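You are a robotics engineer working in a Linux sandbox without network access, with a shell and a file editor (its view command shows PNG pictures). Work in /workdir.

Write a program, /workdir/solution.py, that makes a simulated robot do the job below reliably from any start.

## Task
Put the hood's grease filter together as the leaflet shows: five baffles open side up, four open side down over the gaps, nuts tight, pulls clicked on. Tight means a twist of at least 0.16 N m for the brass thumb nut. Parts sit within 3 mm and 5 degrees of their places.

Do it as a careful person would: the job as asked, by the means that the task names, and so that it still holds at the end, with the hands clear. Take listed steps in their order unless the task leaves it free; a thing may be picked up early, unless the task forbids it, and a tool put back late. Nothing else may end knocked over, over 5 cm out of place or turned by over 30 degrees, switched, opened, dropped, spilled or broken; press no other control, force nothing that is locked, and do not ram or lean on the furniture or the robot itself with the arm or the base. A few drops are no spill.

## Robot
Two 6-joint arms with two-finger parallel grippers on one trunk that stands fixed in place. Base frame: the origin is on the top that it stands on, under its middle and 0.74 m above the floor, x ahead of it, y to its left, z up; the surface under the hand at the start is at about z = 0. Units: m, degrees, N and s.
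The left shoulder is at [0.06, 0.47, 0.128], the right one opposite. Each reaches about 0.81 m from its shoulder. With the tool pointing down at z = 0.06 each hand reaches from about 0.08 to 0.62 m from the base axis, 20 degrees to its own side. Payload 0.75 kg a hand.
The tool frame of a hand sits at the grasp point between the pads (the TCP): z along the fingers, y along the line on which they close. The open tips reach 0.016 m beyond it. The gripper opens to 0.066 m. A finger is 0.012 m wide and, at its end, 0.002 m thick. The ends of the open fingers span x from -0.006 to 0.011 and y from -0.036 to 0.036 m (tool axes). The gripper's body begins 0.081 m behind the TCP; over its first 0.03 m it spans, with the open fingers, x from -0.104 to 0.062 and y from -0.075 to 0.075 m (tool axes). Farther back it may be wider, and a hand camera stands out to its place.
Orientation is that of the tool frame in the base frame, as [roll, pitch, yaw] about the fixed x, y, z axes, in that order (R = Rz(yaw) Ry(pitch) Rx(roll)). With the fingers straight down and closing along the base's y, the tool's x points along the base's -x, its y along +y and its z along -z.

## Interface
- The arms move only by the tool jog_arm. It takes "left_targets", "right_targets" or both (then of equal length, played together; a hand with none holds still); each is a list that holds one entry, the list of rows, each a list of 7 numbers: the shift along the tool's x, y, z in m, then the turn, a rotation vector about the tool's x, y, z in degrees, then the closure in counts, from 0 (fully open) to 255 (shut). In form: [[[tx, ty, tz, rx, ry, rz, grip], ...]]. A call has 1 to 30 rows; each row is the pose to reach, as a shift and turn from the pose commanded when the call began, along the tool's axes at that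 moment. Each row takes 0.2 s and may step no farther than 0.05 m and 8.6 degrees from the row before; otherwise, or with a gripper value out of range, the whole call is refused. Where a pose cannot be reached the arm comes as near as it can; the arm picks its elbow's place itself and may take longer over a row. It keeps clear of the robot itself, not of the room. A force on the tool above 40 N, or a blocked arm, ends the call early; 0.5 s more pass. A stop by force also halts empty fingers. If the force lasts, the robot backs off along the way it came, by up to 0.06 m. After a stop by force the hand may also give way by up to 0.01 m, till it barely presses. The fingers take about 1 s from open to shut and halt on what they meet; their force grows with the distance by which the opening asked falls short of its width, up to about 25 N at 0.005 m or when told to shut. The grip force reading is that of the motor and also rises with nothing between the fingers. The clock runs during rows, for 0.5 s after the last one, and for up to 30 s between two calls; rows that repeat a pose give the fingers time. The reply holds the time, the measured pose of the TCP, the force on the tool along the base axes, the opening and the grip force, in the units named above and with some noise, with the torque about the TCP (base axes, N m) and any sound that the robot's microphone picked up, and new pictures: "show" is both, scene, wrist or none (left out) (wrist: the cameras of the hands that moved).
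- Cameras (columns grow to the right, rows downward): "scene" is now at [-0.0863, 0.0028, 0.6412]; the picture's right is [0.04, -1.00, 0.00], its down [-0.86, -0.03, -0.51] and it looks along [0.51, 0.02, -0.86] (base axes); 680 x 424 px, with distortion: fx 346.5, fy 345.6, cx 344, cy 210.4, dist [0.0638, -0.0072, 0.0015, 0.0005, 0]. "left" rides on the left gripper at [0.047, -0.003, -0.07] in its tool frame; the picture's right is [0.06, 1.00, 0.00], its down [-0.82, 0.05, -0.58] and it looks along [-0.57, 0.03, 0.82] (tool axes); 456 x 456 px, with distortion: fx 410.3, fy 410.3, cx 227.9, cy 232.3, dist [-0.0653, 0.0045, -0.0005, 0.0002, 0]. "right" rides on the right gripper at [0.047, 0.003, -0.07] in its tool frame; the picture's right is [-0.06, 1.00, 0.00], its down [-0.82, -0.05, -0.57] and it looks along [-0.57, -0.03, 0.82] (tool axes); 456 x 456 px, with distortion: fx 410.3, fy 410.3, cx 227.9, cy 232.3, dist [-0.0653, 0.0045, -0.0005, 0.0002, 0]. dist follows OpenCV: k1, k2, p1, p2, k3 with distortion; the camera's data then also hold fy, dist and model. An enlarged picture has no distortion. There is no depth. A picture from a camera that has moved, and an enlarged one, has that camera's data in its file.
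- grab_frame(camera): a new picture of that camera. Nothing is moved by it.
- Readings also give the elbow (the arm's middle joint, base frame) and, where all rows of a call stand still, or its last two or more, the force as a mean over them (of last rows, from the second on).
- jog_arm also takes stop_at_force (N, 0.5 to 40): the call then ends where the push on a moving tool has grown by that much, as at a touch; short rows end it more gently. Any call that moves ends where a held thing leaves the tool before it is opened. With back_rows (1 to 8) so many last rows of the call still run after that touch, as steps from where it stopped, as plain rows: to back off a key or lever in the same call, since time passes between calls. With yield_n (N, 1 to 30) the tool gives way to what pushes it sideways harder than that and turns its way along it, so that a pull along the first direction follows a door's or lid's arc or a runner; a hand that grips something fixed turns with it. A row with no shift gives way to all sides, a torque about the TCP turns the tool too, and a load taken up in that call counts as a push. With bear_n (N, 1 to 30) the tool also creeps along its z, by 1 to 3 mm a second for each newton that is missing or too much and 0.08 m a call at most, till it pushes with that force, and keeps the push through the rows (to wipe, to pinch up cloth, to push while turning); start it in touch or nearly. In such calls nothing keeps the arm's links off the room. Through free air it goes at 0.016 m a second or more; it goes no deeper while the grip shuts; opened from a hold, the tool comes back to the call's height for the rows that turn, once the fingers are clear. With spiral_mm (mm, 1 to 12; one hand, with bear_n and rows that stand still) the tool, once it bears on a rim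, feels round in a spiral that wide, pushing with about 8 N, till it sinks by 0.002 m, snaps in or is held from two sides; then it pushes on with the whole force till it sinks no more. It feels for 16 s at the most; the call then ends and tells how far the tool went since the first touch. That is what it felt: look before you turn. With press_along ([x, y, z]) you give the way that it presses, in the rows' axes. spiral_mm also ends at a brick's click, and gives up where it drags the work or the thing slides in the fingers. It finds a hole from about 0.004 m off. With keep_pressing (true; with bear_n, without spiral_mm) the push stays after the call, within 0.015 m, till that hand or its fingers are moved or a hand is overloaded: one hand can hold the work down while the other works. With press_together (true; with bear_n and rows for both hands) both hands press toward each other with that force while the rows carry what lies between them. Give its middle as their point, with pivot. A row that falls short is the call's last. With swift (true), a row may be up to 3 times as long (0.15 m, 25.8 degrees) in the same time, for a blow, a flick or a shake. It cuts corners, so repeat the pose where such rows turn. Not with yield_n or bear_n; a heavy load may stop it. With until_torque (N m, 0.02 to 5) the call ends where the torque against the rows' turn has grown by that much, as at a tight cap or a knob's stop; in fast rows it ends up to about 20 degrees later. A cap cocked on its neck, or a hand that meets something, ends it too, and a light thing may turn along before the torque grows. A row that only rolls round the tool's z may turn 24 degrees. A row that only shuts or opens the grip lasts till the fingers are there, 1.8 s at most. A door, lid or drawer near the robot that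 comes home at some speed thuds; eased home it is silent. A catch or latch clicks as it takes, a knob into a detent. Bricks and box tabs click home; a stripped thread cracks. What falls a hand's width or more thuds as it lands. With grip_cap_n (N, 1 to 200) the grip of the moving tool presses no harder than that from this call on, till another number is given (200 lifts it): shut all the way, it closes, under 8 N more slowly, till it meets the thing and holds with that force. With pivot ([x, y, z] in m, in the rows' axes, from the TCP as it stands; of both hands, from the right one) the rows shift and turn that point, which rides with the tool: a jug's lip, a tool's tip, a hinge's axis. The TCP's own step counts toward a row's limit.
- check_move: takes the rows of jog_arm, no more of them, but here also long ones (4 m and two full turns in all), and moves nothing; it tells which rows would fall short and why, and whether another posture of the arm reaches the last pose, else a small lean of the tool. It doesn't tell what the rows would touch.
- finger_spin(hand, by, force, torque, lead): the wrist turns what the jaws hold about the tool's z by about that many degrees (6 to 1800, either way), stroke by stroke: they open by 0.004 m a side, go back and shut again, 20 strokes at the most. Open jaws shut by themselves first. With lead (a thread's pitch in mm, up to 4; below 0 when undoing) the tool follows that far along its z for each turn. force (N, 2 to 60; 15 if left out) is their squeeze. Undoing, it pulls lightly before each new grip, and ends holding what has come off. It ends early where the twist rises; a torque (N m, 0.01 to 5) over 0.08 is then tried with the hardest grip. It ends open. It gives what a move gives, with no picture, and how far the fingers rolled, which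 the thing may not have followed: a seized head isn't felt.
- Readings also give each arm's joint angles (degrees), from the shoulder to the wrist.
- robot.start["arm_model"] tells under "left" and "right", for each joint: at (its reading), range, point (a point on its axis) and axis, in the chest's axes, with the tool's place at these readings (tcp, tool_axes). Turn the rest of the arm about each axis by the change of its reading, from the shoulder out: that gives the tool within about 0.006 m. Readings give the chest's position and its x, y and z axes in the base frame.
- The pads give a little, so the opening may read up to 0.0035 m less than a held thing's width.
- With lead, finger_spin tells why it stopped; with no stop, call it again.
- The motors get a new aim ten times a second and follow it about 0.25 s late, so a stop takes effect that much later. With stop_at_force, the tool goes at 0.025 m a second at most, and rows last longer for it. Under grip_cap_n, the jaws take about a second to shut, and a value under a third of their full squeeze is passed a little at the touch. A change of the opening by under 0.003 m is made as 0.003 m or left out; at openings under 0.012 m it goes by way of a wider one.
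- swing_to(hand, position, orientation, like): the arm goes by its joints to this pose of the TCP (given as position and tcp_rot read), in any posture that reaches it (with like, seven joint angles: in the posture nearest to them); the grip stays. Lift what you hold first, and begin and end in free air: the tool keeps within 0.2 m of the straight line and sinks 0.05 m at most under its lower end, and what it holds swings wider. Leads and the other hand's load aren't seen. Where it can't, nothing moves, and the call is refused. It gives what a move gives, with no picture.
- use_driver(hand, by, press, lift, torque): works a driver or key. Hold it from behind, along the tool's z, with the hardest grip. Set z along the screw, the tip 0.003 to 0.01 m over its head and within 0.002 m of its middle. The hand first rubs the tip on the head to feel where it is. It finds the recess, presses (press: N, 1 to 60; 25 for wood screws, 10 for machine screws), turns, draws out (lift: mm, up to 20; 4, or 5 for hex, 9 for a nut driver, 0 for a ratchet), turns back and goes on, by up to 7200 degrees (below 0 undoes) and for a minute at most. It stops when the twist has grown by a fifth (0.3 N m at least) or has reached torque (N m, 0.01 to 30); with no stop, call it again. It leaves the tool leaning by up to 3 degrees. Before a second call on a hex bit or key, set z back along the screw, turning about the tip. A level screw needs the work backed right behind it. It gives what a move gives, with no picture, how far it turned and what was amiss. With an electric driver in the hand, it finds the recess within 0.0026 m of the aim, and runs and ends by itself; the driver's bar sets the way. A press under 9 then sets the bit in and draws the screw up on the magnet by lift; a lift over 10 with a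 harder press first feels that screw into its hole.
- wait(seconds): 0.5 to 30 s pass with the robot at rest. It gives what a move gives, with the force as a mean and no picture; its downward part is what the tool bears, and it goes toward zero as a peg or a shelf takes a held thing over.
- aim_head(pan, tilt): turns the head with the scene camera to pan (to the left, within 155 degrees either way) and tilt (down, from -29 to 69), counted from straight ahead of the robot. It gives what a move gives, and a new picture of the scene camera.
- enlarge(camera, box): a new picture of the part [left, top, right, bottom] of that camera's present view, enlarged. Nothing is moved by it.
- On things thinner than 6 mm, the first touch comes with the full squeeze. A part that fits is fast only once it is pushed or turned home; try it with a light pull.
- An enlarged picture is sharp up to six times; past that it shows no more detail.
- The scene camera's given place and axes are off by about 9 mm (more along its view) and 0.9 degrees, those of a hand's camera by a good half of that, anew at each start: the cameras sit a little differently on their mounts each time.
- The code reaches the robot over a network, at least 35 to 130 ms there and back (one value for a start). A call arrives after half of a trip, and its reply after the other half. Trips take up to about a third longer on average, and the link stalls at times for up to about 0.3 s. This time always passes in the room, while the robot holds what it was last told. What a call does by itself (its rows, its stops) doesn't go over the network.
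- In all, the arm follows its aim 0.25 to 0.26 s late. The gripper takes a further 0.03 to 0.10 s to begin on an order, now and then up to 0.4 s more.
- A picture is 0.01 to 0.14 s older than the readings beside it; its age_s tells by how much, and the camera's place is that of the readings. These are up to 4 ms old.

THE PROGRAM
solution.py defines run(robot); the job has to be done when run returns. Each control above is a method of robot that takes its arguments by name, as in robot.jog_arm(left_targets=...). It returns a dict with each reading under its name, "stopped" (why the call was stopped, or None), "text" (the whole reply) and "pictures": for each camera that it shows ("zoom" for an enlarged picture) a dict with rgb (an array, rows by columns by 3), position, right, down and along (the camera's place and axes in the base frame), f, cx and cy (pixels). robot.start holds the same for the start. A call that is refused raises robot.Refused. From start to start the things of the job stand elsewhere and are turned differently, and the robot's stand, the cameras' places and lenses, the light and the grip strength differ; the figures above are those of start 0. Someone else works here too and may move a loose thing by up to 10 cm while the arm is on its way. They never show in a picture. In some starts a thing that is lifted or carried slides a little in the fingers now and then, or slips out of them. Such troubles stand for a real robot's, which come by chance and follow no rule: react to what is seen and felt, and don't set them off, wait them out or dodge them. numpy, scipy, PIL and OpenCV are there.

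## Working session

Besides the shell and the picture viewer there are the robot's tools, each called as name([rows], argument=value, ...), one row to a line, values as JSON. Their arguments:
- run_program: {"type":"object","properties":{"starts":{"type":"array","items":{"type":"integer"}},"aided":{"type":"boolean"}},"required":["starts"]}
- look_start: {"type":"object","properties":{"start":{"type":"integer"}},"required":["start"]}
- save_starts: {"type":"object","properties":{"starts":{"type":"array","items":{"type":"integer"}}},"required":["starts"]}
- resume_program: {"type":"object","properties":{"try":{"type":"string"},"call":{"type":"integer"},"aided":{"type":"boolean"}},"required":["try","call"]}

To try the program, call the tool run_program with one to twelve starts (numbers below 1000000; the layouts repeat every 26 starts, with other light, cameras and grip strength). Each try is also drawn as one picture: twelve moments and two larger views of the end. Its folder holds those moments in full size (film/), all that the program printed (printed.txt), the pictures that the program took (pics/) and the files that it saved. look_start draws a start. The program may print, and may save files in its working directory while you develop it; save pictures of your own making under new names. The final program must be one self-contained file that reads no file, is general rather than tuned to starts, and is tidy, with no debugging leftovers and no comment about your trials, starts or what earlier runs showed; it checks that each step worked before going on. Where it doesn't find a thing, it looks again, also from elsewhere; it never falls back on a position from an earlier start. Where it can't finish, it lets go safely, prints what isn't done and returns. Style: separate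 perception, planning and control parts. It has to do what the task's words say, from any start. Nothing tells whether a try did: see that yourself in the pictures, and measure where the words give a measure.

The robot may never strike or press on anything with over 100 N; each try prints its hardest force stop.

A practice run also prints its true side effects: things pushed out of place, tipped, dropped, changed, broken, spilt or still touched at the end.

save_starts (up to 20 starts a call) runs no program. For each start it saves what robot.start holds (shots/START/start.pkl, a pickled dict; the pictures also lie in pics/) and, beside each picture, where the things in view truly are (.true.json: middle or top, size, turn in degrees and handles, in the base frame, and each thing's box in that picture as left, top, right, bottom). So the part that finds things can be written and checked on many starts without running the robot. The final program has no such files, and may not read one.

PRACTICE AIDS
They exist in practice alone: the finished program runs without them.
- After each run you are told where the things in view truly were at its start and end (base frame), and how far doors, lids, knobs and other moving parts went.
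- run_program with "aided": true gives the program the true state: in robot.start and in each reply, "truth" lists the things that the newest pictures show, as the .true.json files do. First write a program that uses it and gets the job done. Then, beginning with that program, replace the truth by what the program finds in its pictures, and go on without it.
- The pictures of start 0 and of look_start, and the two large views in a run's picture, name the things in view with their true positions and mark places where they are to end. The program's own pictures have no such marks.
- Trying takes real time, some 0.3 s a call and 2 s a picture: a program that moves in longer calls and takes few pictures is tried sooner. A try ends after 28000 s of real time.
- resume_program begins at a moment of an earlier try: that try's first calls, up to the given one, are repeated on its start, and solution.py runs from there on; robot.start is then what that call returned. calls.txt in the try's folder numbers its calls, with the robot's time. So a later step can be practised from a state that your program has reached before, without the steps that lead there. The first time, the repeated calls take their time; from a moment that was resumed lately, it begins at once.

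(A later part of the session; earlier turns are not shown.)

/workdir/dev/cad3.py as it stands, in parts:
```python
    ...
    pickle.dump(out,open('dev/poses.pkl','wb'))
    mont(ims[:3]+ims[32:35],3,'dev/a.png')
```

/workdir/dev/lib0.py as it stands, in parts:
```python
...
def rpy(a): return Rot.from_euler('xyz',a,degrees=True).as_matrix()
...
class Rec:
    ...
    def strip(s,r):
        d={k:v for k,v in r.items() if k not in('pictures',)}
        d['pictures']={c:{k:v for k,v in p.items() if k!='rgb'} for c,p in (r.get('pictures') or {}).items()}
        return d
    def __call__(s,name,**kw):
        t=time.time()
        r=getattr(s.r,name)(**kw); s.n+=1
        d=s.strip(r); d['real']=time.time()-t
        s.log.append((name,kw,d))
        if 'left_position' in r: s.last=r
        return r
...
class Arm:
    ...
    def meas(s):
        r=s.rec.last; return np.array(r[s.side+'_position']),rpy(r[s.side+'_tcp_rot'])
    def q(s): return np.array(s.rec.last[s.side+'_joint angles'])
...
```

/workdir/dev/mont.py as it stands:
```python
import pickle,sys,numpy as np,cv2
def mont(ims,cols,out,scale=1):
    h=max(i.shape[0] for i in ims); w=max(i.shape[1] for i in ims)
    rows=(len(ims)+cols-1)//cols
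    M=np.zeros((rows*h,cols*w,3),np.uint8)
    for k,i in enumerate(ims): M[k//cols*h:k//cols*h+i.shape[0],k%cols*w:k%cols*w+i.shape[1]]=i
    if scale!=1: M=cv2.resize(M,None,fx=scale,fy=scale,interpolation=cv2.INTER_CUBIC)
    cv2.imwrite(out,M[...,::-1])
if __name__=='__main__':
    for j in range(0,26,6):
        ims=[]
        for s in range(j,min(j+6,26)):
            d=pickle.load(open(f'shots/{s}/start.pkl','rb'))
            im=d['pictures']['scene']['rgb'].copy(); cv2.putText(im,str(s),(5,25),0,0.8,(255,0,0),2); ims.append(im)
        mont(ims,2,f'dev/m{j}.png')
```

```bash
cd /workdir
python3 - <<'E'
import pickle,numpy as np,cv2,sys
sys.path.insert(0,'dev')
from mont import mont
from lib0 import rpy
ims=[]
for s in range(26):
    d=pickle.load(open(f'shots/{s}/start.pkl','rb')); P=d['pictures']; p=P['scene']
    m=[(rpy(d[c+'_tcp_rot']).T@(P[c]['position']-d[c+'_position'])*1000).round(0) for c in('left','right')]
    print(s,p['f'],p['rgb'].shape[:2],P['left']['f'],d['chest position'],*m,end=' | ' if s%2==0 else '\n')
    if s>=6: im=p['rgb'].copy(); cv2.putText(im,str(s),(5,35),0,1.2,(255,0,0),2); ims.append(im)
mont(ims,4,'dev/a.png',0.5)
E
```

```text
0 346.5 (424, 680) 410.3 [-0.0, -0.0001, 0.1281] [ 47.  -2. -70.] [ 47.   3. -70.] | 1 245.9 (424, 680) 410.3 [0.0001, 0.0002, 0.128] [ 47.  -3. -70.] [ 48.   2. -70.]
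2 246.9 (424, 680) 410.3 [-0.0001, 0.0, 0.1281] [ 47.  -3. -70.] [ 48.   3. -70.] | 3 294.6 (424, 680) 410.3 [-0.0, -0.0001, 0.1279] [ 47.  -3. -70.] [ 48.   3. -70.]
4 337.1 (424, 680) 410.3 [-0.0, -0.0, 0.1281] [ 47.  -3. -70.] [ 47.   2. -70.] | 5 326.3 (424, 680) 410.3 [0.0001, -0.0, 0.128] [ 48.  -3. -70.] [ 47.   4. -70.]
6 272.2 (424, 680) 410.3 [0.0001, 0.0001, 0.1278] [ 48.  -2. -70.] [ 44.   3. -67.] | 7 249.8 (424, 680) 410.3 [-0.0002, -0.0, 0.1281] [ 48.  -3. -70.] [ 47.   3. -70.]
8 252.9 (424, 680) 410.3 [0.0002, 0.0001, 0.1279] [ 47.  -2. -70.] [ 47.   2. -70.] | 9 306.5 (424, 680) 410.3 [-0.0, -0.0001, 0.1283] [ 46.  -2. -70.] [ 47.   2. -70.]
10 337.9 (424, 680) 410.3 [-0.0001, 0.0, 0.1278] [ 47.  -3. -70.] [ 47.   3. -70.] | 11 258.3 (424, 680) 410.3 [0.0003, -0.0001, 0.1278] [ 48.  -3. -70.] [ 45.   3. -66.]
12 323.9 (424, 680) 410.3 [0.0001, -0.0002, 0.1281] [ 47.  -3. -70.] [ 47.   3. -70.] | 13 307.9 (424, 680) 410.3 [0.0, 0.0001, 0.1281] [ 47.  -3. -70.] [ 48.   3. -70.]
14 249.8 (424, 680) 410.3 [-0.0, -0.0001, 0.128] [ 47.  -3. -70.] [ 47.   2. -70.] | 15 346.2 (424, 680) 410.3 [-0.0001, -0.0001, 0.128] [ 47.  -2. -70.] [ 47.   2. -70.]
16 317.0 (424, 680) 410.3 [0.0002, 0.0001, 0.128] [ 47.  -2. -70.] [ 46.   3. -70.] | 17 262.6 (424, 680) 410.3 [-0.0001, -0.0001, 0.1281] [ 48.  -3. -70.] [ 48.   3. -70.]
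18 307.3 (424, 680) 410.3 [0.0001, -0.0, 0.1281] [ 48.  -2. -70.] [ 47.   3. -70.] | 19 289.7 (424, 680) 410.3 [0.0001, -0.0, 0.1279] [ 48.  -3. -70.] [ 48.   3. -70.]
20 283.7 (424, 680) 410.3 [-0.0002, -0.0, 0.1283] [ 48.  -3. -70.] [ 48.   4. -70.] | 21 266.3 (424, 680) 410.3 [-0.0, 0.0001, 0.128] [ 47.  -3. -70.] [ 49.   2. -69.]
22 292.3 (424, 680) 410.3 [-0.0, -0.0, 0.128] [ 47.  -3. -70.] [ 48.   3. -70.] | 23 285.3 (424, 680) 410.3 [-0.0002, 0.0001, 0.128] [ 47.  -3. -70.] [ 48.   2. -70.]
24 322.3 (424, 680) 410.3 [-0.0, 0.0001, 0.1281] [ 47.  -3. -70.] [ 48.   2. -70.] | 25 309.5 (424, 680) 410.3 [-0.0, 0.0001, 0.1281] [ 47.  -4. -70.] [ 48.   3. -70.]
```

View /workdir/dev/a.png

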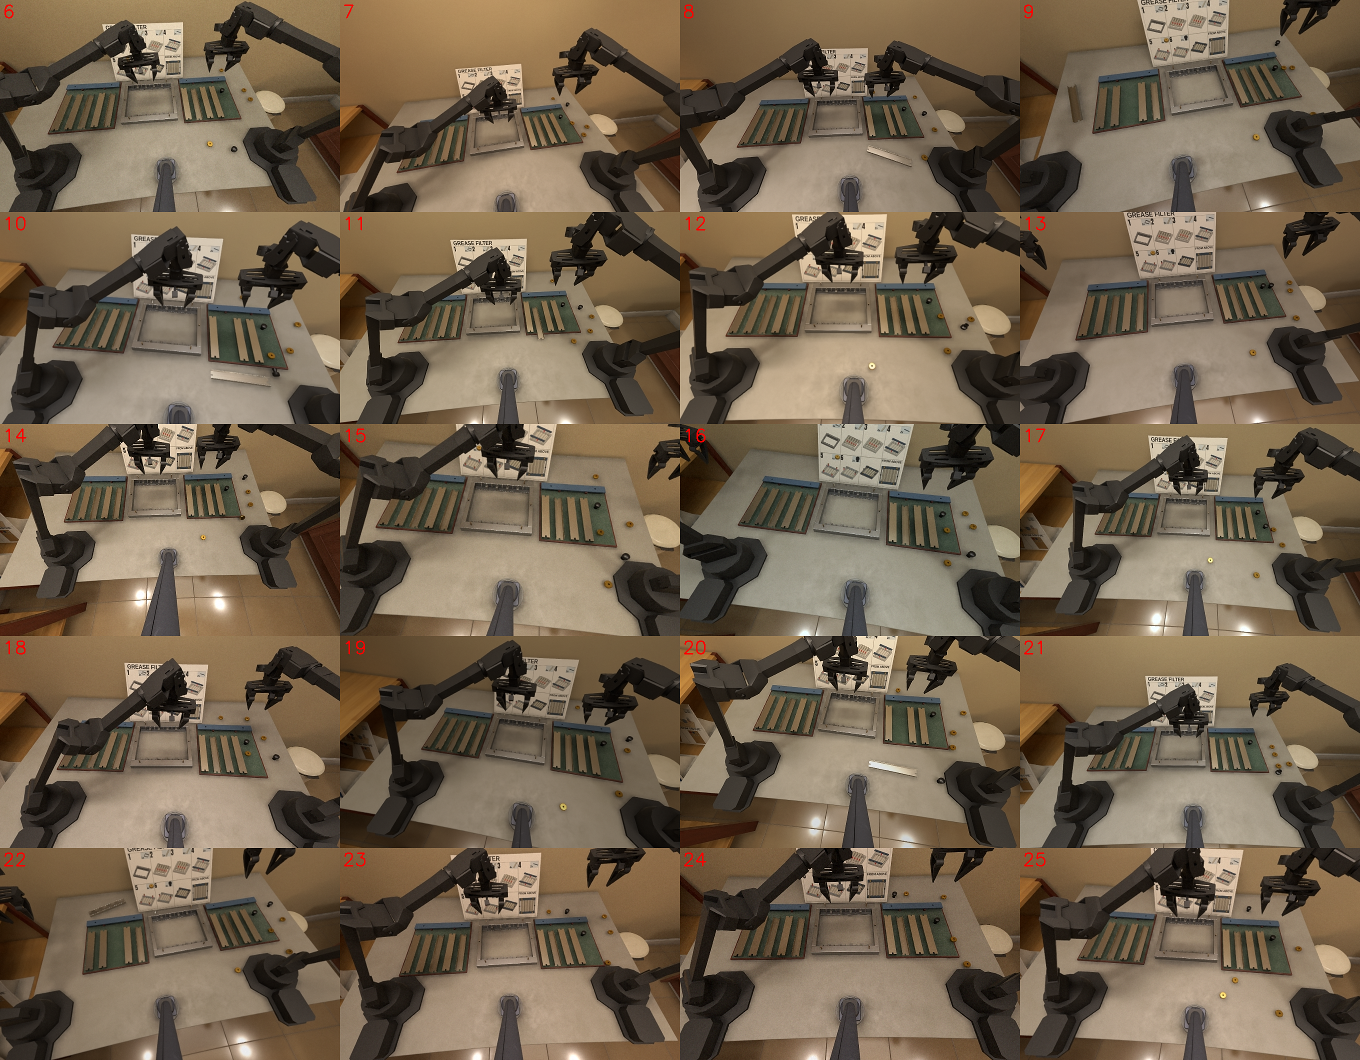

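```bash
cd /workdir; ls; ls src dev runs; cat src/a_geometry.py
```

```text
dev
pics
runs
shots
solution.py
src
start0
dev:
__pycache__
a.png
armfit.py
armfit2.py
b.png
cad.py
cad2.py
cad3.py
cad4.py
fing.py
fing2.py
fing3.py
fr.py
lib0.py
m0.png
m12.png
m18.png
m24.png
m6.png
meas0.py
mm.py
mont.py
mounts.pkl
p.json
poses.pkl
summ.py

runs:
002_start1
004_start1
005_start0
006_start0
007_start0
008_start0

src:
a_geometry.py
c_fit.py
"""Assembles the cooker hood's grease filter with two arms.

The file has five parts: geometry, part models, perception, control and planning.
Lengths are in metres, angles in radians unless a name says otherwise, and a pose is a 4 x 4 matrix.
"""
import itertools
import math

import cv2
import numpy as np
from scipy.optimize import least_squares, linear_sum_assignment
from scipy.spatial import ConvexHull
from scipy.spatial.transform import Rotation

MM = 0.001
DEG = math.pi / 180
X, Y, Z = np.eye(3)
SIDES = ("left", "right")


# ======================================================================================
# Geometry
# ======================================================================================

def rot(vector):
    """Rotation matrix of a rotation vector."""
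    return cv2.Rodrigues(np.asarray(vector, float))[0]


def rotvec(matrix):
    return Rotation.from_matrix(matrix[:3, :3]).as_rotvec()


def pose(position=(0, 0, 0), rotation=None):
    result = np.eye(4)
    result[:3, 3] = position
    if rotation is not None:
        result[:3, :3] = rotation[:3, :3]
    return result


def shift(x=0.0, y=0.0, z=0.0):
    return pose((x, y, z))


def turn(axis, angle):
    return pose(rotation=rot(np.asarray(axis) * angle))


def flat(x, y, z, yaw):
    return pose((x, y, z), rot(Z * yaw))


def inv(t):
    return pose(-t[:3, :3].T @ t[:3, 3], t[:3, :3].T)


def nudge(six):
    """The small pose given by a shift and a rotation vector."""
    return pose(six[:3], rot(six[3:6]))


def offset(t):
    """Shift and rotation vector of a pose."""
    return np.r_[t[:3, 3], rotvec(t)]


def moved(t, six):
    """The pose shifted and turned about its own origin, along the world's axes."""
    return pose(t[:3, 3] + six[:3], rot(six[3:6]) @ t[:3, :3])


def gap(start, end):
    """What `moved` needs to get from one pose to the other."""
    return np.r_[end[:3, 3] - start[:3, 3], rotvec(end[:3, :3] @ start[:3, :3].T)]


def carry(t, points):
    return np.asarray(points, float) @ t[:3, :3].T + t[:3, 3]


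def norm(vector):
    return float(np.linalg.norm(vector))


def unit(vector):
    return np.asarray(vector, float) / norm(vector)


def wrap(angle, period=2 * math.pi):
    return (angle + period / 2) % period - period / 2


def heading(t):
    """Direction of a pose's x axis, seen from above."""
    return math.atan2(t[1, 0], t[0, 0])


def spread(shift_mm, turn_deg):
    """Six standard deviations; each argument is one number or three."""
    return np.r_[np.ones(3) * shift_mm * MM, np.ones(3) * turn_deg * DEG]


def box(x, y, z):
    return np.array(list(itertools.product(x, y, z)), float)


def lathe(profile, x=0.0, y=0.0, sides=24):
    """Corners of an upright round body with the given (radius, height) rings."""
    angles = np.arange(sides) * 2 * math.pi / sides
    return np.array([[x + r * math.cos(a), y + r * math.sin(a), z] for r, z in profile for a in angles])


class Shape:
    """A union of convex solids (given by their corners, in mm), with points sampled along its edges."""

    def __init__(self, solids, holes=(), step=2.0):
        hulls = [ConvexHull(np.asarray(corners) * MM) for corners in solids]
        self.corners = np.vstack([hull.points[hull.vertices] for hull in hulls])
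        faces = [np.unique(hull.equations.round(7), axis=0) for hull in hulls]
        self.planes = np.vstack(faces)
        self.first_plane = np.cumsum([0] + [len(f) for f in faces[:-1]])
        edges = [edge for hull in hulls for edge in self._hull_edges(hull, step * MM)]
        edges += [self._hole_edge(*hole) for hole in holes]
        points, tangents, side_a, side_b, kind = (np.concatenate(column) for column in zip(*edges))
        edge = np.concatenate([np.full(len(e[0]), i) for i, e in enumerate(edges)])
        keep = (kind == self.RIM) | self._on_outline(points, tangents, kind)
        self.points, self.tangents, self.kind, self.edge = points[keep], tangents[keep], kind[keep], edge[keep]
        self.side_a, self.side_b = side_a[keep], side_b[keep]

    CREASE, ROUND, RIM = 0, 1, 2

    def _hull_edges(self, hull, step):
        for i, (triangle, neighbours) in enumerate(zip(hull.simplices, hull.neighbors)):
            for k, j in enumerate(neighbours):
                a, b = hull.equations[i, :3], hull.equations[j, :3]
                if j < i or a @ b > 0.9999:
                    continue
                start, end = hull.points[np.delete(triangle, k)]
                count = max(1, round(norm(end - start) / step))
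                points = start + np.outer((np.arange(count) + 0.5) / count, end - start)
                kind = self.ROUND if a @ b > math.cos(32 * DEG) else self.CREASE
                yield (points, *(np.tile(v, (count, 1)) for v in (unit(end - start), a, b)), np.full(count, kind))

    def _hole_edge(self, x, y, z, radius, facing):
        angles = np.arange(16) * math.pi / 8
        tangents = np.c_[-np.sin(angles), np.cos(angles), np.zeros(16)]
        normals = np.tile(Z * facing, (16, 1))
        return lathe([(radius, z)], x, y, 16) * MM, tangents, normals, normals, np.full(16, self.RIM)

    def _on_outline(self, points, tangents, kind):
        """False where an edge of one solid is buried in the union or lies in one of its faces."""
        u = np.cross(tangents, unit([0.31, 0.57, 0.76]))
        u /= np.linalg.norm(u, axis=1, keepdims=True)
        v = np.cross(tangents, u)
        angles = np.arange(12) * math.pi / 6 + 0.05
        filled = sum((self.distance(points + 0.1 * MM * (u * math.cos(a) + v * math.sin(a))) < 0).astype(int)
                     for a in angles)
        return np.where(kind == self.ROUND, filled <= 6, (filled != 6) & (filled < 12))

    def distance(self, points):
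        """A lower bound of the distance from the surface; negative inside."""
        heights = points @ self.planes[:, :3].T + self.planes[:, 3]
        return np.maximum.reduceat(heights, self.first_plane, axis=1).min(axis=1)

    def hides(self, eye, points, margin=-0.12 * MM):
        """Whether the shape, grown by the margin, lies between the eye and each point."""
        at_eye = self.planes[:, :3] @ eye + self.planes[:, 3] - margin
        slope = (points - eye) @ self.planes[:, :3].T
        slope[np.abs(slope) < 1e-12] = 1e-12
        crossing = -at_eye / slope
        enter = np.maximum.reduceat(np.where(slope < 0, crossing, 0.0), self.first_plane, axis=1)
        leave = np.minimum.reduceat(np.where(slope > 0, crossing, 1.0), self.first_plane, axis=1)
        return (np.maximum(enter, 0.0) < np.minimum(leave, 1.0)).any(axis=1)

    def facing(self, eye):
        """Indices of the edge points that can show to an eye, before hiding is considered."""
        towards = eye - self.points
        a, b = (towards * self.side_a).sum(axis=1) > 0, (towards * self.side_b).sum(axis=1) > 0
        return np.flatnonzero(np.where(self.kind == self.ROUND, a != b, a | b))
```

```bash
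cd /workdir; cat src/c_fit.py; cat dev/lib0.py; cat dev/cad.py; cat dev/cad3.py; cat dev/p.json
```

```text
# ======================================================================================
# Perception: fitting shapes to pictures
# ======================================================================================

class View:
    """One picture with its lens and the camera pose that the robot reports for it."""

    def __init__(self, picture):
        self.rgb = np.ascontiguousarray(picture["rgb"])
        self.size = np.array(self.rgb.shape[1::-1])
        self.focal = np.array([picture["f"], picture.get("fy", picture["f"])], float)
        self.centre = np.array([picture["cx"], picture["cy"]], float) - PIXEL_CENTRE
        self.lens = np.array(picture.get("dist", np.zeros(5)), float)
        axes = np.c_[picture["right"], picture["down"], picture["along"]]
        self.reported = pose(picture["position"], Rotation.from_matrix(axes).as_matrix())
        self.log = np.log(self.rgb.astype(np.float32) + 20.0)
        self._maps = {}

    def project(self, points):
        """Pixels of points given in the camera's axes."""
        xy = points[:, :2] / np.maximum(points[:, 2:], 1e-3)
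        if self.lens.any():
            k1, k2, p1, p2, _ = self.lens
            x, y = np.clip(xy, -2.0, 2.0).T
            r2 = x * x + y * y
            radial = 1 + k1 * r2 + k2 * r2 * r2
            xy = np.c_[x * radial + 2 * p1 * x * y + p2 * (r2 + 2 * x * x),
                       y * radial + 2 * p2 * x * y + p1 * (r2 + 2 * y * y)]
        return xy * self.focal + self.centre

    def rays(self, pixels):
        """Directions, in the camera's axes, of the given pixels."""
        matrix = np.array([[self.focal[0], 0, self.centre[0]], [0, self.focal[1], self.centre[1]], [0, 0, 1]])
        xy = cv2.undistortPoints(np.asarray(pixels, float).reshape(-1, 1, 2), matrix, self.lens).reshape(-1, 2)
        return np.c_[xy, np.ones(len(xy))]

    def contains(self, pixels, border=3):
        return ((pixels >= border) & (pixels <= self.size - 1 - border)).all(axis=1)

    def edge_map(self, blur):
        """Edge strength between 0 and 1, as a vector at twice the angle of the edge's normal."""
        if 0 not in self._maps:
            smooth = cv2.GaussianBlur(self.log, (0, 0), 0.9)
            gx, gy = (cv2.Sobel(smooth, cv2.CV_32F, dx, 1 - dx, scale=0.125) for dx in (1, 0))
            xx, yy, xy = (cv2.GaussianBlur((a * b).mean(axis=2), (0, 0), 0.9)
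                          for a, b in ((gx, gx), (gy, gy), (gx, gy)))
            floor = 4 * float(np.median(xx + yy)) + 0.012 ** 2
            self._maps[0] = np.dstack([xx - yy, 2 * xy]) / (xx + yy + floor)[..., None]
        if blur not in self._maps:
            self._maps[blur] = cv2.GaussianBlur(self._maps[0], (0, 0), blur)
        return self._maps[blur]

    def edge_profiles(self, pixels, normals, reach):
        """Strength of steps and thin lines across each pixel, at half-pixel offsets along its normal."""
        across = np.arange(-reach - 3, reach + 3.1, 0.5)
        along = np.array([-2.0, -1.0, 0.0, 1.0, 2.0])
        grid = (pixels[:, None, None] + across[None, None, :, None] * normals[:, None, None]
                + along[None, :, None, None] * (normals[:, ::-1] * [-1, 1])[:, None, None])
        grid = grid.reshape(len(pixels), -1, 2).astype(np.float32)
        values = cv2.remap(self.log, grid, None, cv2.INTER_LINEAR, borderMode=cv2.BORDER_REPLICATE)
        values = values.reshape(len(pixels), len(along), -1, 3).mean(axis=1)
        s = np.arange(-3, 3.1, 0.5) / 0.9
        odd, even = s * np.exp(-s * s / 2), (1 - s * s) * np.exp(-s * s / 2)
        even -= even.mean()
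        windows = np.lib.stride_tricks.sliding_window_view(values, len(s), axis=1)
        energy = (windows @ odd) ** 2 + 0.8 * (windows @ even) ** 2
        return across[6:-6], np.sqrt(energy.mean(axis=2)) / odd.clip(0).sum()


class Sight:
    """A shape in a view. `place` gives its pose in the camera's axes from the unknowns of a fit.

    `blockers` are (shape, place, margin) of whatever may hide it, and `select` picks among its edge points.
    """

    def __init__(self, view, shape, place, blockers=(), select=None, most=500):
        self.view, self.shape, self.place = view, shape, place
        self.blockers, self.select, self.most = blockers, select, most
        self.chosen = self.weight = None
        self.support = 0.0

    def choose(self, x):
        """Picks the edge points that should be visible."""
        shape, in_camera = self.shape, self.place(x)
        eye = inv(in_camera)[:3, 3]
        index = shape.facing(eye)
        if self.select:
            index = index[self.select(shape.points[index])]
        points = carry(in_camera, shape.points[index])
        pixels = self.view.project(points)
        ahead = self.view.project(points + MM * shape.tangents[index] @ in_camera[:3, :3].T) - pixels
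        length = np.linalg.norm(ahead, axis=1)
        good = self.view.contains(pixels) & (points[:, 2] > 0.02)
        good &= length > 0.3 * MM * self.view.focal[0] / np.maximum(points[:, 2], 0.02)
        cells = np.c_[pixels // 5, np.arctan2(ahead[:, 1], ahead[:, 0]) % math.pi // 0.8, shape.edge[index]][good]
        index = index[good][np.unique(cells, axis=0, return_index=True)[1]]
        if len(index) > 3 * self.most:
            index = np.random.default_rng(0).choice(index, 3 * self.most, replace=False)
        index = index[~shape.hides(eye, shape.points[index])]
        for other, place, margin in self.blockers:
            to_other = inv(place(x))
            index = index[~other.hides(to_other[:3, 3], carry(to_other @ in_camera, shape.points[index]), margin)]
        if len(index) > self.most:
            index = np.random.default_rng(0).choice(index, self.most, replace=False)
        self.chosen = index
        self.weight = np.bincount(shape.edge[index], minlength=1)[shape.edge[index]] ** -0.4

    def pixels(self, x, ahead=0.0):
        points = self.shape.points[self.chosen] + ahead * self.shape.tangents[self.chosen]
        return self.view.project(carry(self.place(x), points))

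    def linearise(self, x):
        """Pixels of the chosen points, their edge normals, and how the pixels move with the unknowns."""
        pixels = self.pixels(x)
        along = self.pixels(x, 0.1 * MM) - pixels
        normals = along[:, ::-1] * [-1, 1] / (np.linalg.norm(along, axis=1, keepdims=True) + 1e-12)
        slopes = np.stack([self.pixels(x + step) - pixels for step in np.eye(len(x)) * 1e-5], axis=2) / 1e-5
        return pixels, normals, slopes


class Fit:
    """The unknowns (zero mean, with the given deviations) that best lay the sights' edges on their pictures."""

    def __init__(self, sights, deviations, search=True, start=None):
        self.deviations = np.asarray(deviations, float)
        self.x = np.zeros(len(deviations)) if start is None else np.array(start, float)
        self.information = np.zeros((len(deviations),) * 2)
        self.support, self.all = 0.0, sights
        if not self._choose():
            return
        if search:
            self._search()
            if not self._choose():
                return
        for reach in (5, 4, 3, 2, 2, 2):
            self._refine(reach)

    @property
    def uncertainty(self):
        return np.sqrt(np.diag(np.linalg.inv(self.information + np.diag(self.deviations ** -2.0))))

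    def _choose(self):
        for sight in self.all:
            sight.choose(self.x)
        self.sights = [sight for sight in self.all if len(sight.chosen) >= 4]
        return bool(self.sights)

    def _search(self, tries=1200):
        """Coarse to fine random search for the place where most edge points meet edges of their direction."""
        random = np.random.default_rng(1)
        models = []
        for sight in self.sights:
            pixels, normals, slopes = sight.linearise(self.x)
            some = random.permutation(len(pixels))[:max(60, 450 // len(self.sights))]
            nx, ny = normals[some].T
            direction = np.c_[nx * nx - ny * ny, 2 * nx * ny] * sight.weight[some, None]
            direction *= sight.weight.sum() / sight.weight[some].sum()
            models.append((sight.view, pixels[some], slopes[some] * self.deviations, direction.astype(np.float32)))
        total = sum(sight.weight.sum() for sight in self.sights)
        slopes = np.concatenate([m[2] for m in models]).reshape(-1, len(self.x))
        gains, modes = np.linalg.eigh(2 * slopes.T @ slopes / len(slopes))
        gains = np.sqrt(gains.clip(1e-9))

        def scores(steps, blur):
            score = np.zeros(len(steps))
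            for view, pixels, slope, direction in models:
                grid = (pixels.ravel() + steps @ slope.reshape(-1, len(self.x)).T).astype(np.float32)
                found = cv2.remap(view.edge_map(blur), grid.reshape(len(steps), -1, 2), None, cv2.INTER_LINEAR)
                score += found.reshape(len(steps), -1) @ direction.ravel()
            prior = ((steps + self.x / self.deviations) ** 2).sum(axis=1)
            return score / total * max(1.0, blur / 2) - 0.004 * prior

        steps = np.vstack([np.zeros(len(self.x)), random.normal(size=(2 * tries, len(self.x)))])
        blurs = [b for b in (14, 9, 6, 4, 4, 2.5, 2.5) if b < 0.45 * gains.max()] + [1.5, 1.5, 1.0]
        for blur in blurs:
            best = steps[np.argsort(-scores(steps, blur))[:tries // 20]]
            parents = best[(len(best) * random.random(tries) ** 2).astype(int)]
            scale = np.minimum(0.6, blur / gains) * random.uniform(0.2, 1.1, (tries, 1))
            steps = np.vstack([best, parents + (random.normal(size=parents.shape) * scale) @ modes.T])
        self.x = self.x + steps[np.argmax(scores(steps, 1.0))] * self.deviations

    def _refine(self, reach):
        """One robust least-squares step towards the nearest strong edges."""
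        rows, misses, weights, shares = [], [], [], []
        for sight in self.sights:
            pixels, normals, slopes = sight.linearise(self.x)
            offsets, strength = sight.view.edge_profiles(pixels, normals, reach + 1)
            middle = strength[:, 1:-1]
            peak = (middle >= strength[:, :-2]) & (middle > strength[:, 2:])
            clarity = middle / (middle + 0.08)
            merit = peak * clarity * np.exp(-0.5 * (offsets[1:-1] / (0.7 * reach)) ** 2)
            row, best = np.arange(len(pixels)), merit.argmax(axis=1)
            before, at, after = (strength[row, best + k] for k in range(3))
            miss = offsets[best + 1] + 0.25 * ((before - after) / (before - 2 * at + after - 1e-9)).clip(-1, 1)
            trust = peak[row, best] * at ** 2 / (at ** 2 + 0.045 ** 2) * sight.view.contains(pixels, 1)
            sight.support = float((sight.weight * trust * (np.abs(miss) < 1.6)).sum() / sight.weight.sum())
            rows.append(np.einsum("ni,nik->nk", normals, slopes))
            misses.append(miss)
            weights.append(sight.weight * trust)
            shares.append(sight.weight.sum())
        rows, misses, weights = np.vstack(rows), np.concatenate(misses), np.concatenate(weights)
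        prior, step = np.diag(self.deviations ** -2.0), np.zeros(len(self.x))
        for _ in range(4):
            robust = weights / (1 + ((misses - rows @ step) / (0.45 * reach)) ** 2) / 1.3 ** 2
            self.information = rows.T @ (rows * robust[:, None])
            step = np.linalg.solve(self.information + prior, rows.T @ (robust * misses) - prior @ self.x)
        self.x = self.x + step
        self.support = float(np.average([sight.support for sight in self.sights], weights=shares))
import numpy as np, pickle, time
from scipy.spatial.transform import Rotation as Rot
def rpy(a): return Rot.from_euler('xyz',a,degrees=True).as_matrix()
def rv(v): return Rot.from_rotvec(v,degrees=True).as_matrix()
def lg(R): return Rot.from_matrix(R).as_rotvec(degrees=True)
DOWN=rpy([180,0,180])
class Rec:
    def __init__(s,robot):
        s.r=robot; s.log=[('start',{},s.strip(robot.start))]; s.last=robot.start; s.n=0
    def strip(s,r):
        d={k:v for k,v in r.items() if k not in('pictures',)}
        d['pictures']={c:{k:v for k,v in p.items() if k!='rgb'} for c,p in (r.get('pictures') or {}).items()}
        return d
    def __call__(s,name,**kw):
        t=time.time()
        r=getattr(s.r,name)(**kw); s.n+=1
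        d=s.strip(r); d['real']=time.time()-t
        s.log.append((name,kw,d))
        if 'left_position' in r: s.last=r
        return r
    def save(s): pickle.dump(s.log,open('log.pkl','wb'))
class Arm:
    def __init__(s,rec,side):
        s.rec=rec; s.side=side; s.g=0
        s.p,s.R=s.meas()
    def meas(s):
        r=s.rec.last; return np.array(r[s.side+'_position']),rpy(r[s.side+'_tcp_rot'])
    def q(s): return np.array(s.rec.last[s.side+'_joint angles'])
    def go(s,p=None,R=None,g=None,step=0.04,hold=0,**kw):
        p=s.p if p is None else np.array(p,float); R=s.R if R is None else R
        if g is not None: s.g=g
        d=s.R.T@(p-s.p); w=lg(s.R.T@R)
        n=int(max(1,np.ceil(np.linalg.norm(d)/step),np.ceil(np.linalg.norm(w)/8)))
        rows=[[*(d*k/n),*(w*k/n),s.g] for k in range(1,n+1)]
        rows+= [rows[-1]]*hold
        rows=[[float(x) for x in r] for r in rows]
        r=s.rec('jog_arm',**{s.side+'_targets':[rows]},**kw)
        s.p,s.R=p,R
        s.rec.log[-1][2]['cmd']=(s.side,p,R)
        return r
def proj(p,P):
    d=np.array(P)-p['position']; z=d@p['along']
    return np.array([p['cx']+p['f']*(d@p['right'])/z, p['cy']+p['f']*(d@p['down'])/z])
class RecP(Rec):
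    def strip(s,r):
        return dict(r)
def Rz(a): return rv([0,0,a])
import sys,pickle,time
exec(open('/workdir/src/a_geometry.py').read()); PIXEL_CENTRE=0.5
exec(open('/workdir/src/c_fit.py').read())
P0=dict(top=30,inner=108,side=128,sidetop=30,ledge=4,ledgex=91,pitch=48,tabw=2.6,tabx=100,tabz=24,tipw=1.2,tipx=102,tipz=28,blkw=6,blkx=95,blkz=20,utabz=24,utipz=28,studx=122,study=100,studr=3,pegy=136,pegr=3,pegz=39)
def frame_shape(p):
    g=type('g',(),p); S=[]
    for s in (1,-1):
        S+=[box((s*g.inner,s*136),(-144,144),(0,g.top)),box((-g.inner,g.inner),(s*g.side,s*144),(0,g.sidetop)),box((s*g.ledgex,s*g.inner),(-g.side,g.side),(0,g.ledge))]
        for k in range(-4,5):
            y=k*g.pitch/2
            z0,z1,z2=(g.blkz,g.utabz,g.utipz) if k%2 else (g.ledge,g.tabz,g.tipz)
            S.append(np.vstack([box((s*g.tabx,s*g.inner),(y-g.tabw,y+g.tabw),(z0,z1)),box((s*g.tipx,s*g.inner),(y-g.tipw,y+g.tipw),(z2,))]))
            if k%2: S.append(box((s*g.blkx,s*g.inner),(y-g.blkw,y+g.blkw),(g.ledge,g.blkz)))
        for t in (1,-1): S.append(lathe([(g.studr,g.top),(g.studr,49)],s*g.studx,t*g.study,16))
        S.append(lathe([(g.pegr,g.sidetop),(g.pegr,g.pegz)],0,s*g.pegy,16))
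    return Shape(S)
def draw(view,sights,x,k=1,col=(255,0,0)):
    im=cv2.resize(view.rgb,None,fx=k,fy=k,interpolation=cv2.INTER_CUBIC)
    for s in sights:
        if s.view is not view or s.chosen is None or not len(s.chosen): continue
        a=s.pixels(x,-0.0004); b=s.pixels(x,0.0004)
        for u,v in zip(a,b):
            cv2.line(im,tuple((((u+.5)*k-.5)*16).astype(int)),tuple((((v+.5)*k-.5)*16).astype(int)),col,1,cv2.LINE_AA,4)
    return im
def save(name,im): cv2.imwrite(name,im[...,::-1])
if __name__=='__main__':
    from mont import mont
    log=pickle.load(open('runs/006_start0/log.pkl','rb'))
    t=time.time(); F=frame_shape(P0); print(len(F.points),len(F.planes),time.time()-t)
    W=shift(0.37,0.07,0)
    views=[View(log[n][2]['pictures']['zoom']) for n in range(4,11)]
    sights=[Sight(v,F,lambda x,v=v: inv(v.reported@nudge(x))@W) for v in views]
    t=time.time(); f=Fit(sights[:1],spread(6,0.7)); print(f.x*1000,f.support,time.time()-t)
    t=time.time(); f=Fit(sights,spread(6,0.7),search=False,start=f.x); print(f.x*1000,f.support,f.uncertainty*1000,time.time()-t)
    mont([draw(v,sights,f.x,2)[a:a+420,b:b+680] for v,(a,b) in zip([views[1],views[1],views[3],views[3]],[(160,340),(160,680),(300,280),(300,680)])],2,'dev/a.png')
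exec(open('/workdir/dev/cad.py').read().split("if __name__")[0])
from mont import mont
import json
Ms=pickle.load(open('dev/mounts.pkl','rb'))
P0.update(top=28,inner=106,side=126,sidetop=28,ledge=4,ledgex=89,tabw=2.6,tabx=99.5,tabz=25,tipw=1.1,tipx=101,tipz=28,blkw=6,blkx=91,blkz=22,utabz=25,utipz=28,studx=121,study=100,pegy=135,pegz=38)
try: P0.update(json.load(open('dev/p.json')))
except Exception: pass
F=frame_shape(P0)
def baffle_shape(t=0.5,nw=3.3,nd=7.7):
    return Shape([box((-105,105),(s*(16-t),s*16),(-7,7)) for s in (1,-1)]+[box((-105,105),(s*nw,s*(16-t)),(-7,-7+t)) for s in (1,-1)]+[box((nd-105,105-nd),(-nw,nw),(-7,-7+t))])
B=baffle_shape()
BAR=Shape([box((-144,144),(-18,18),(-3,3))],holes=[(s*100,0,3*f,3.35,f) for s in (1,-1) for f in (1,-1)])
def finger(w):
    return Shape([[(x,s*(w/2+y),z) for z,x0,x1,t in ((16,-2.2,8.4,1),(-50,-13,23,18)) for x in (x0,x1) for y in (0,t)] for s in (1,-1)])
FG=finger(66)
mount={'left':Ms['left']@nudge(np.array([-1.2,4,.25,-3.2,-10.1,-7.7])/1000),'right':Ms['right']@nudge(np.array([4.9,-3.9,-2.75,9.6,13.4,10.2])/1000)}
things=[(F,shift(.37,.07,0))]
for x,y,up in [(0.33,0.511,0),(0.33,0.453,0),(0.33,0.395,1),(0.33,0.337,0),(0.33,0.279,1),(0.323,-0.12,0),(0.3232,-0.176,1),(0.3234,-0.232,0),(0.3236,-0.288,0)]:
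    things.append((B,shift(x,y,.016)@turn(X,0 if up else math.pi)))
things+=[(BAR,flat(.493,.395,.021,math.pi/2)),(BAR,flat(.486,-.245,.021,math.pi/2))]
log=pickle.load(open('runs/006_start0/log.pkl','rb'))
shots=[(kw['camera'],View(r['pictures'][kw['camera']]),log[i-1][2]) for i,(n,kw,r) in enumerate(log) if n=='grab_frame']
def sights(c,v,T0):
    return [Sight(v,S,lambda x,W=W: inv(T0@nudge(x))@W,[(FG,lambda x: inv(mount[c]),1.5*MM)]) for S,W in things]
if __name__=='__main__':
    out=[];ims=[]
    for c,v,r in shots:
        t=time.time(); T0=v.reported@inv(Ms[c])@mount[c]
        ss=sights(c,v,T0); f=Fit(ss,spread(10,2.5)); f=Fit(ss,spread(10,2.5),start=f.x)
        out.append((c,T0@nudge(f.x),f.information,f.support)); 
        g=gap(v.reported@inv(Ms[c]),T0@nudge(f.x)@inv(mount[c]))
        print(c[0],round(f.support,2),(g[:3]*1000).round(0),(g[3:]/DEG).round(1),(f.uncertainty[:3]*1000).max().round(1),end=' | ' if len(out)%2 else '\n')
        ims.append(draw(v,ss,f.x))
    pickle.dump(out,open('dev/poses.pkl','wb'))
    mont(ims[:3]+ims[32:35],3,'dev/a.png')
{"inner":106.7,"top":27.9,"sidetop":27.9,"side":126.2,"tabx":99,"tabw":2.75,"tipw":1.2,"tipx":100.5,"tipz":28.1,"utipz":28.1,"blkw":5.8,"blkz":21.7}
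```

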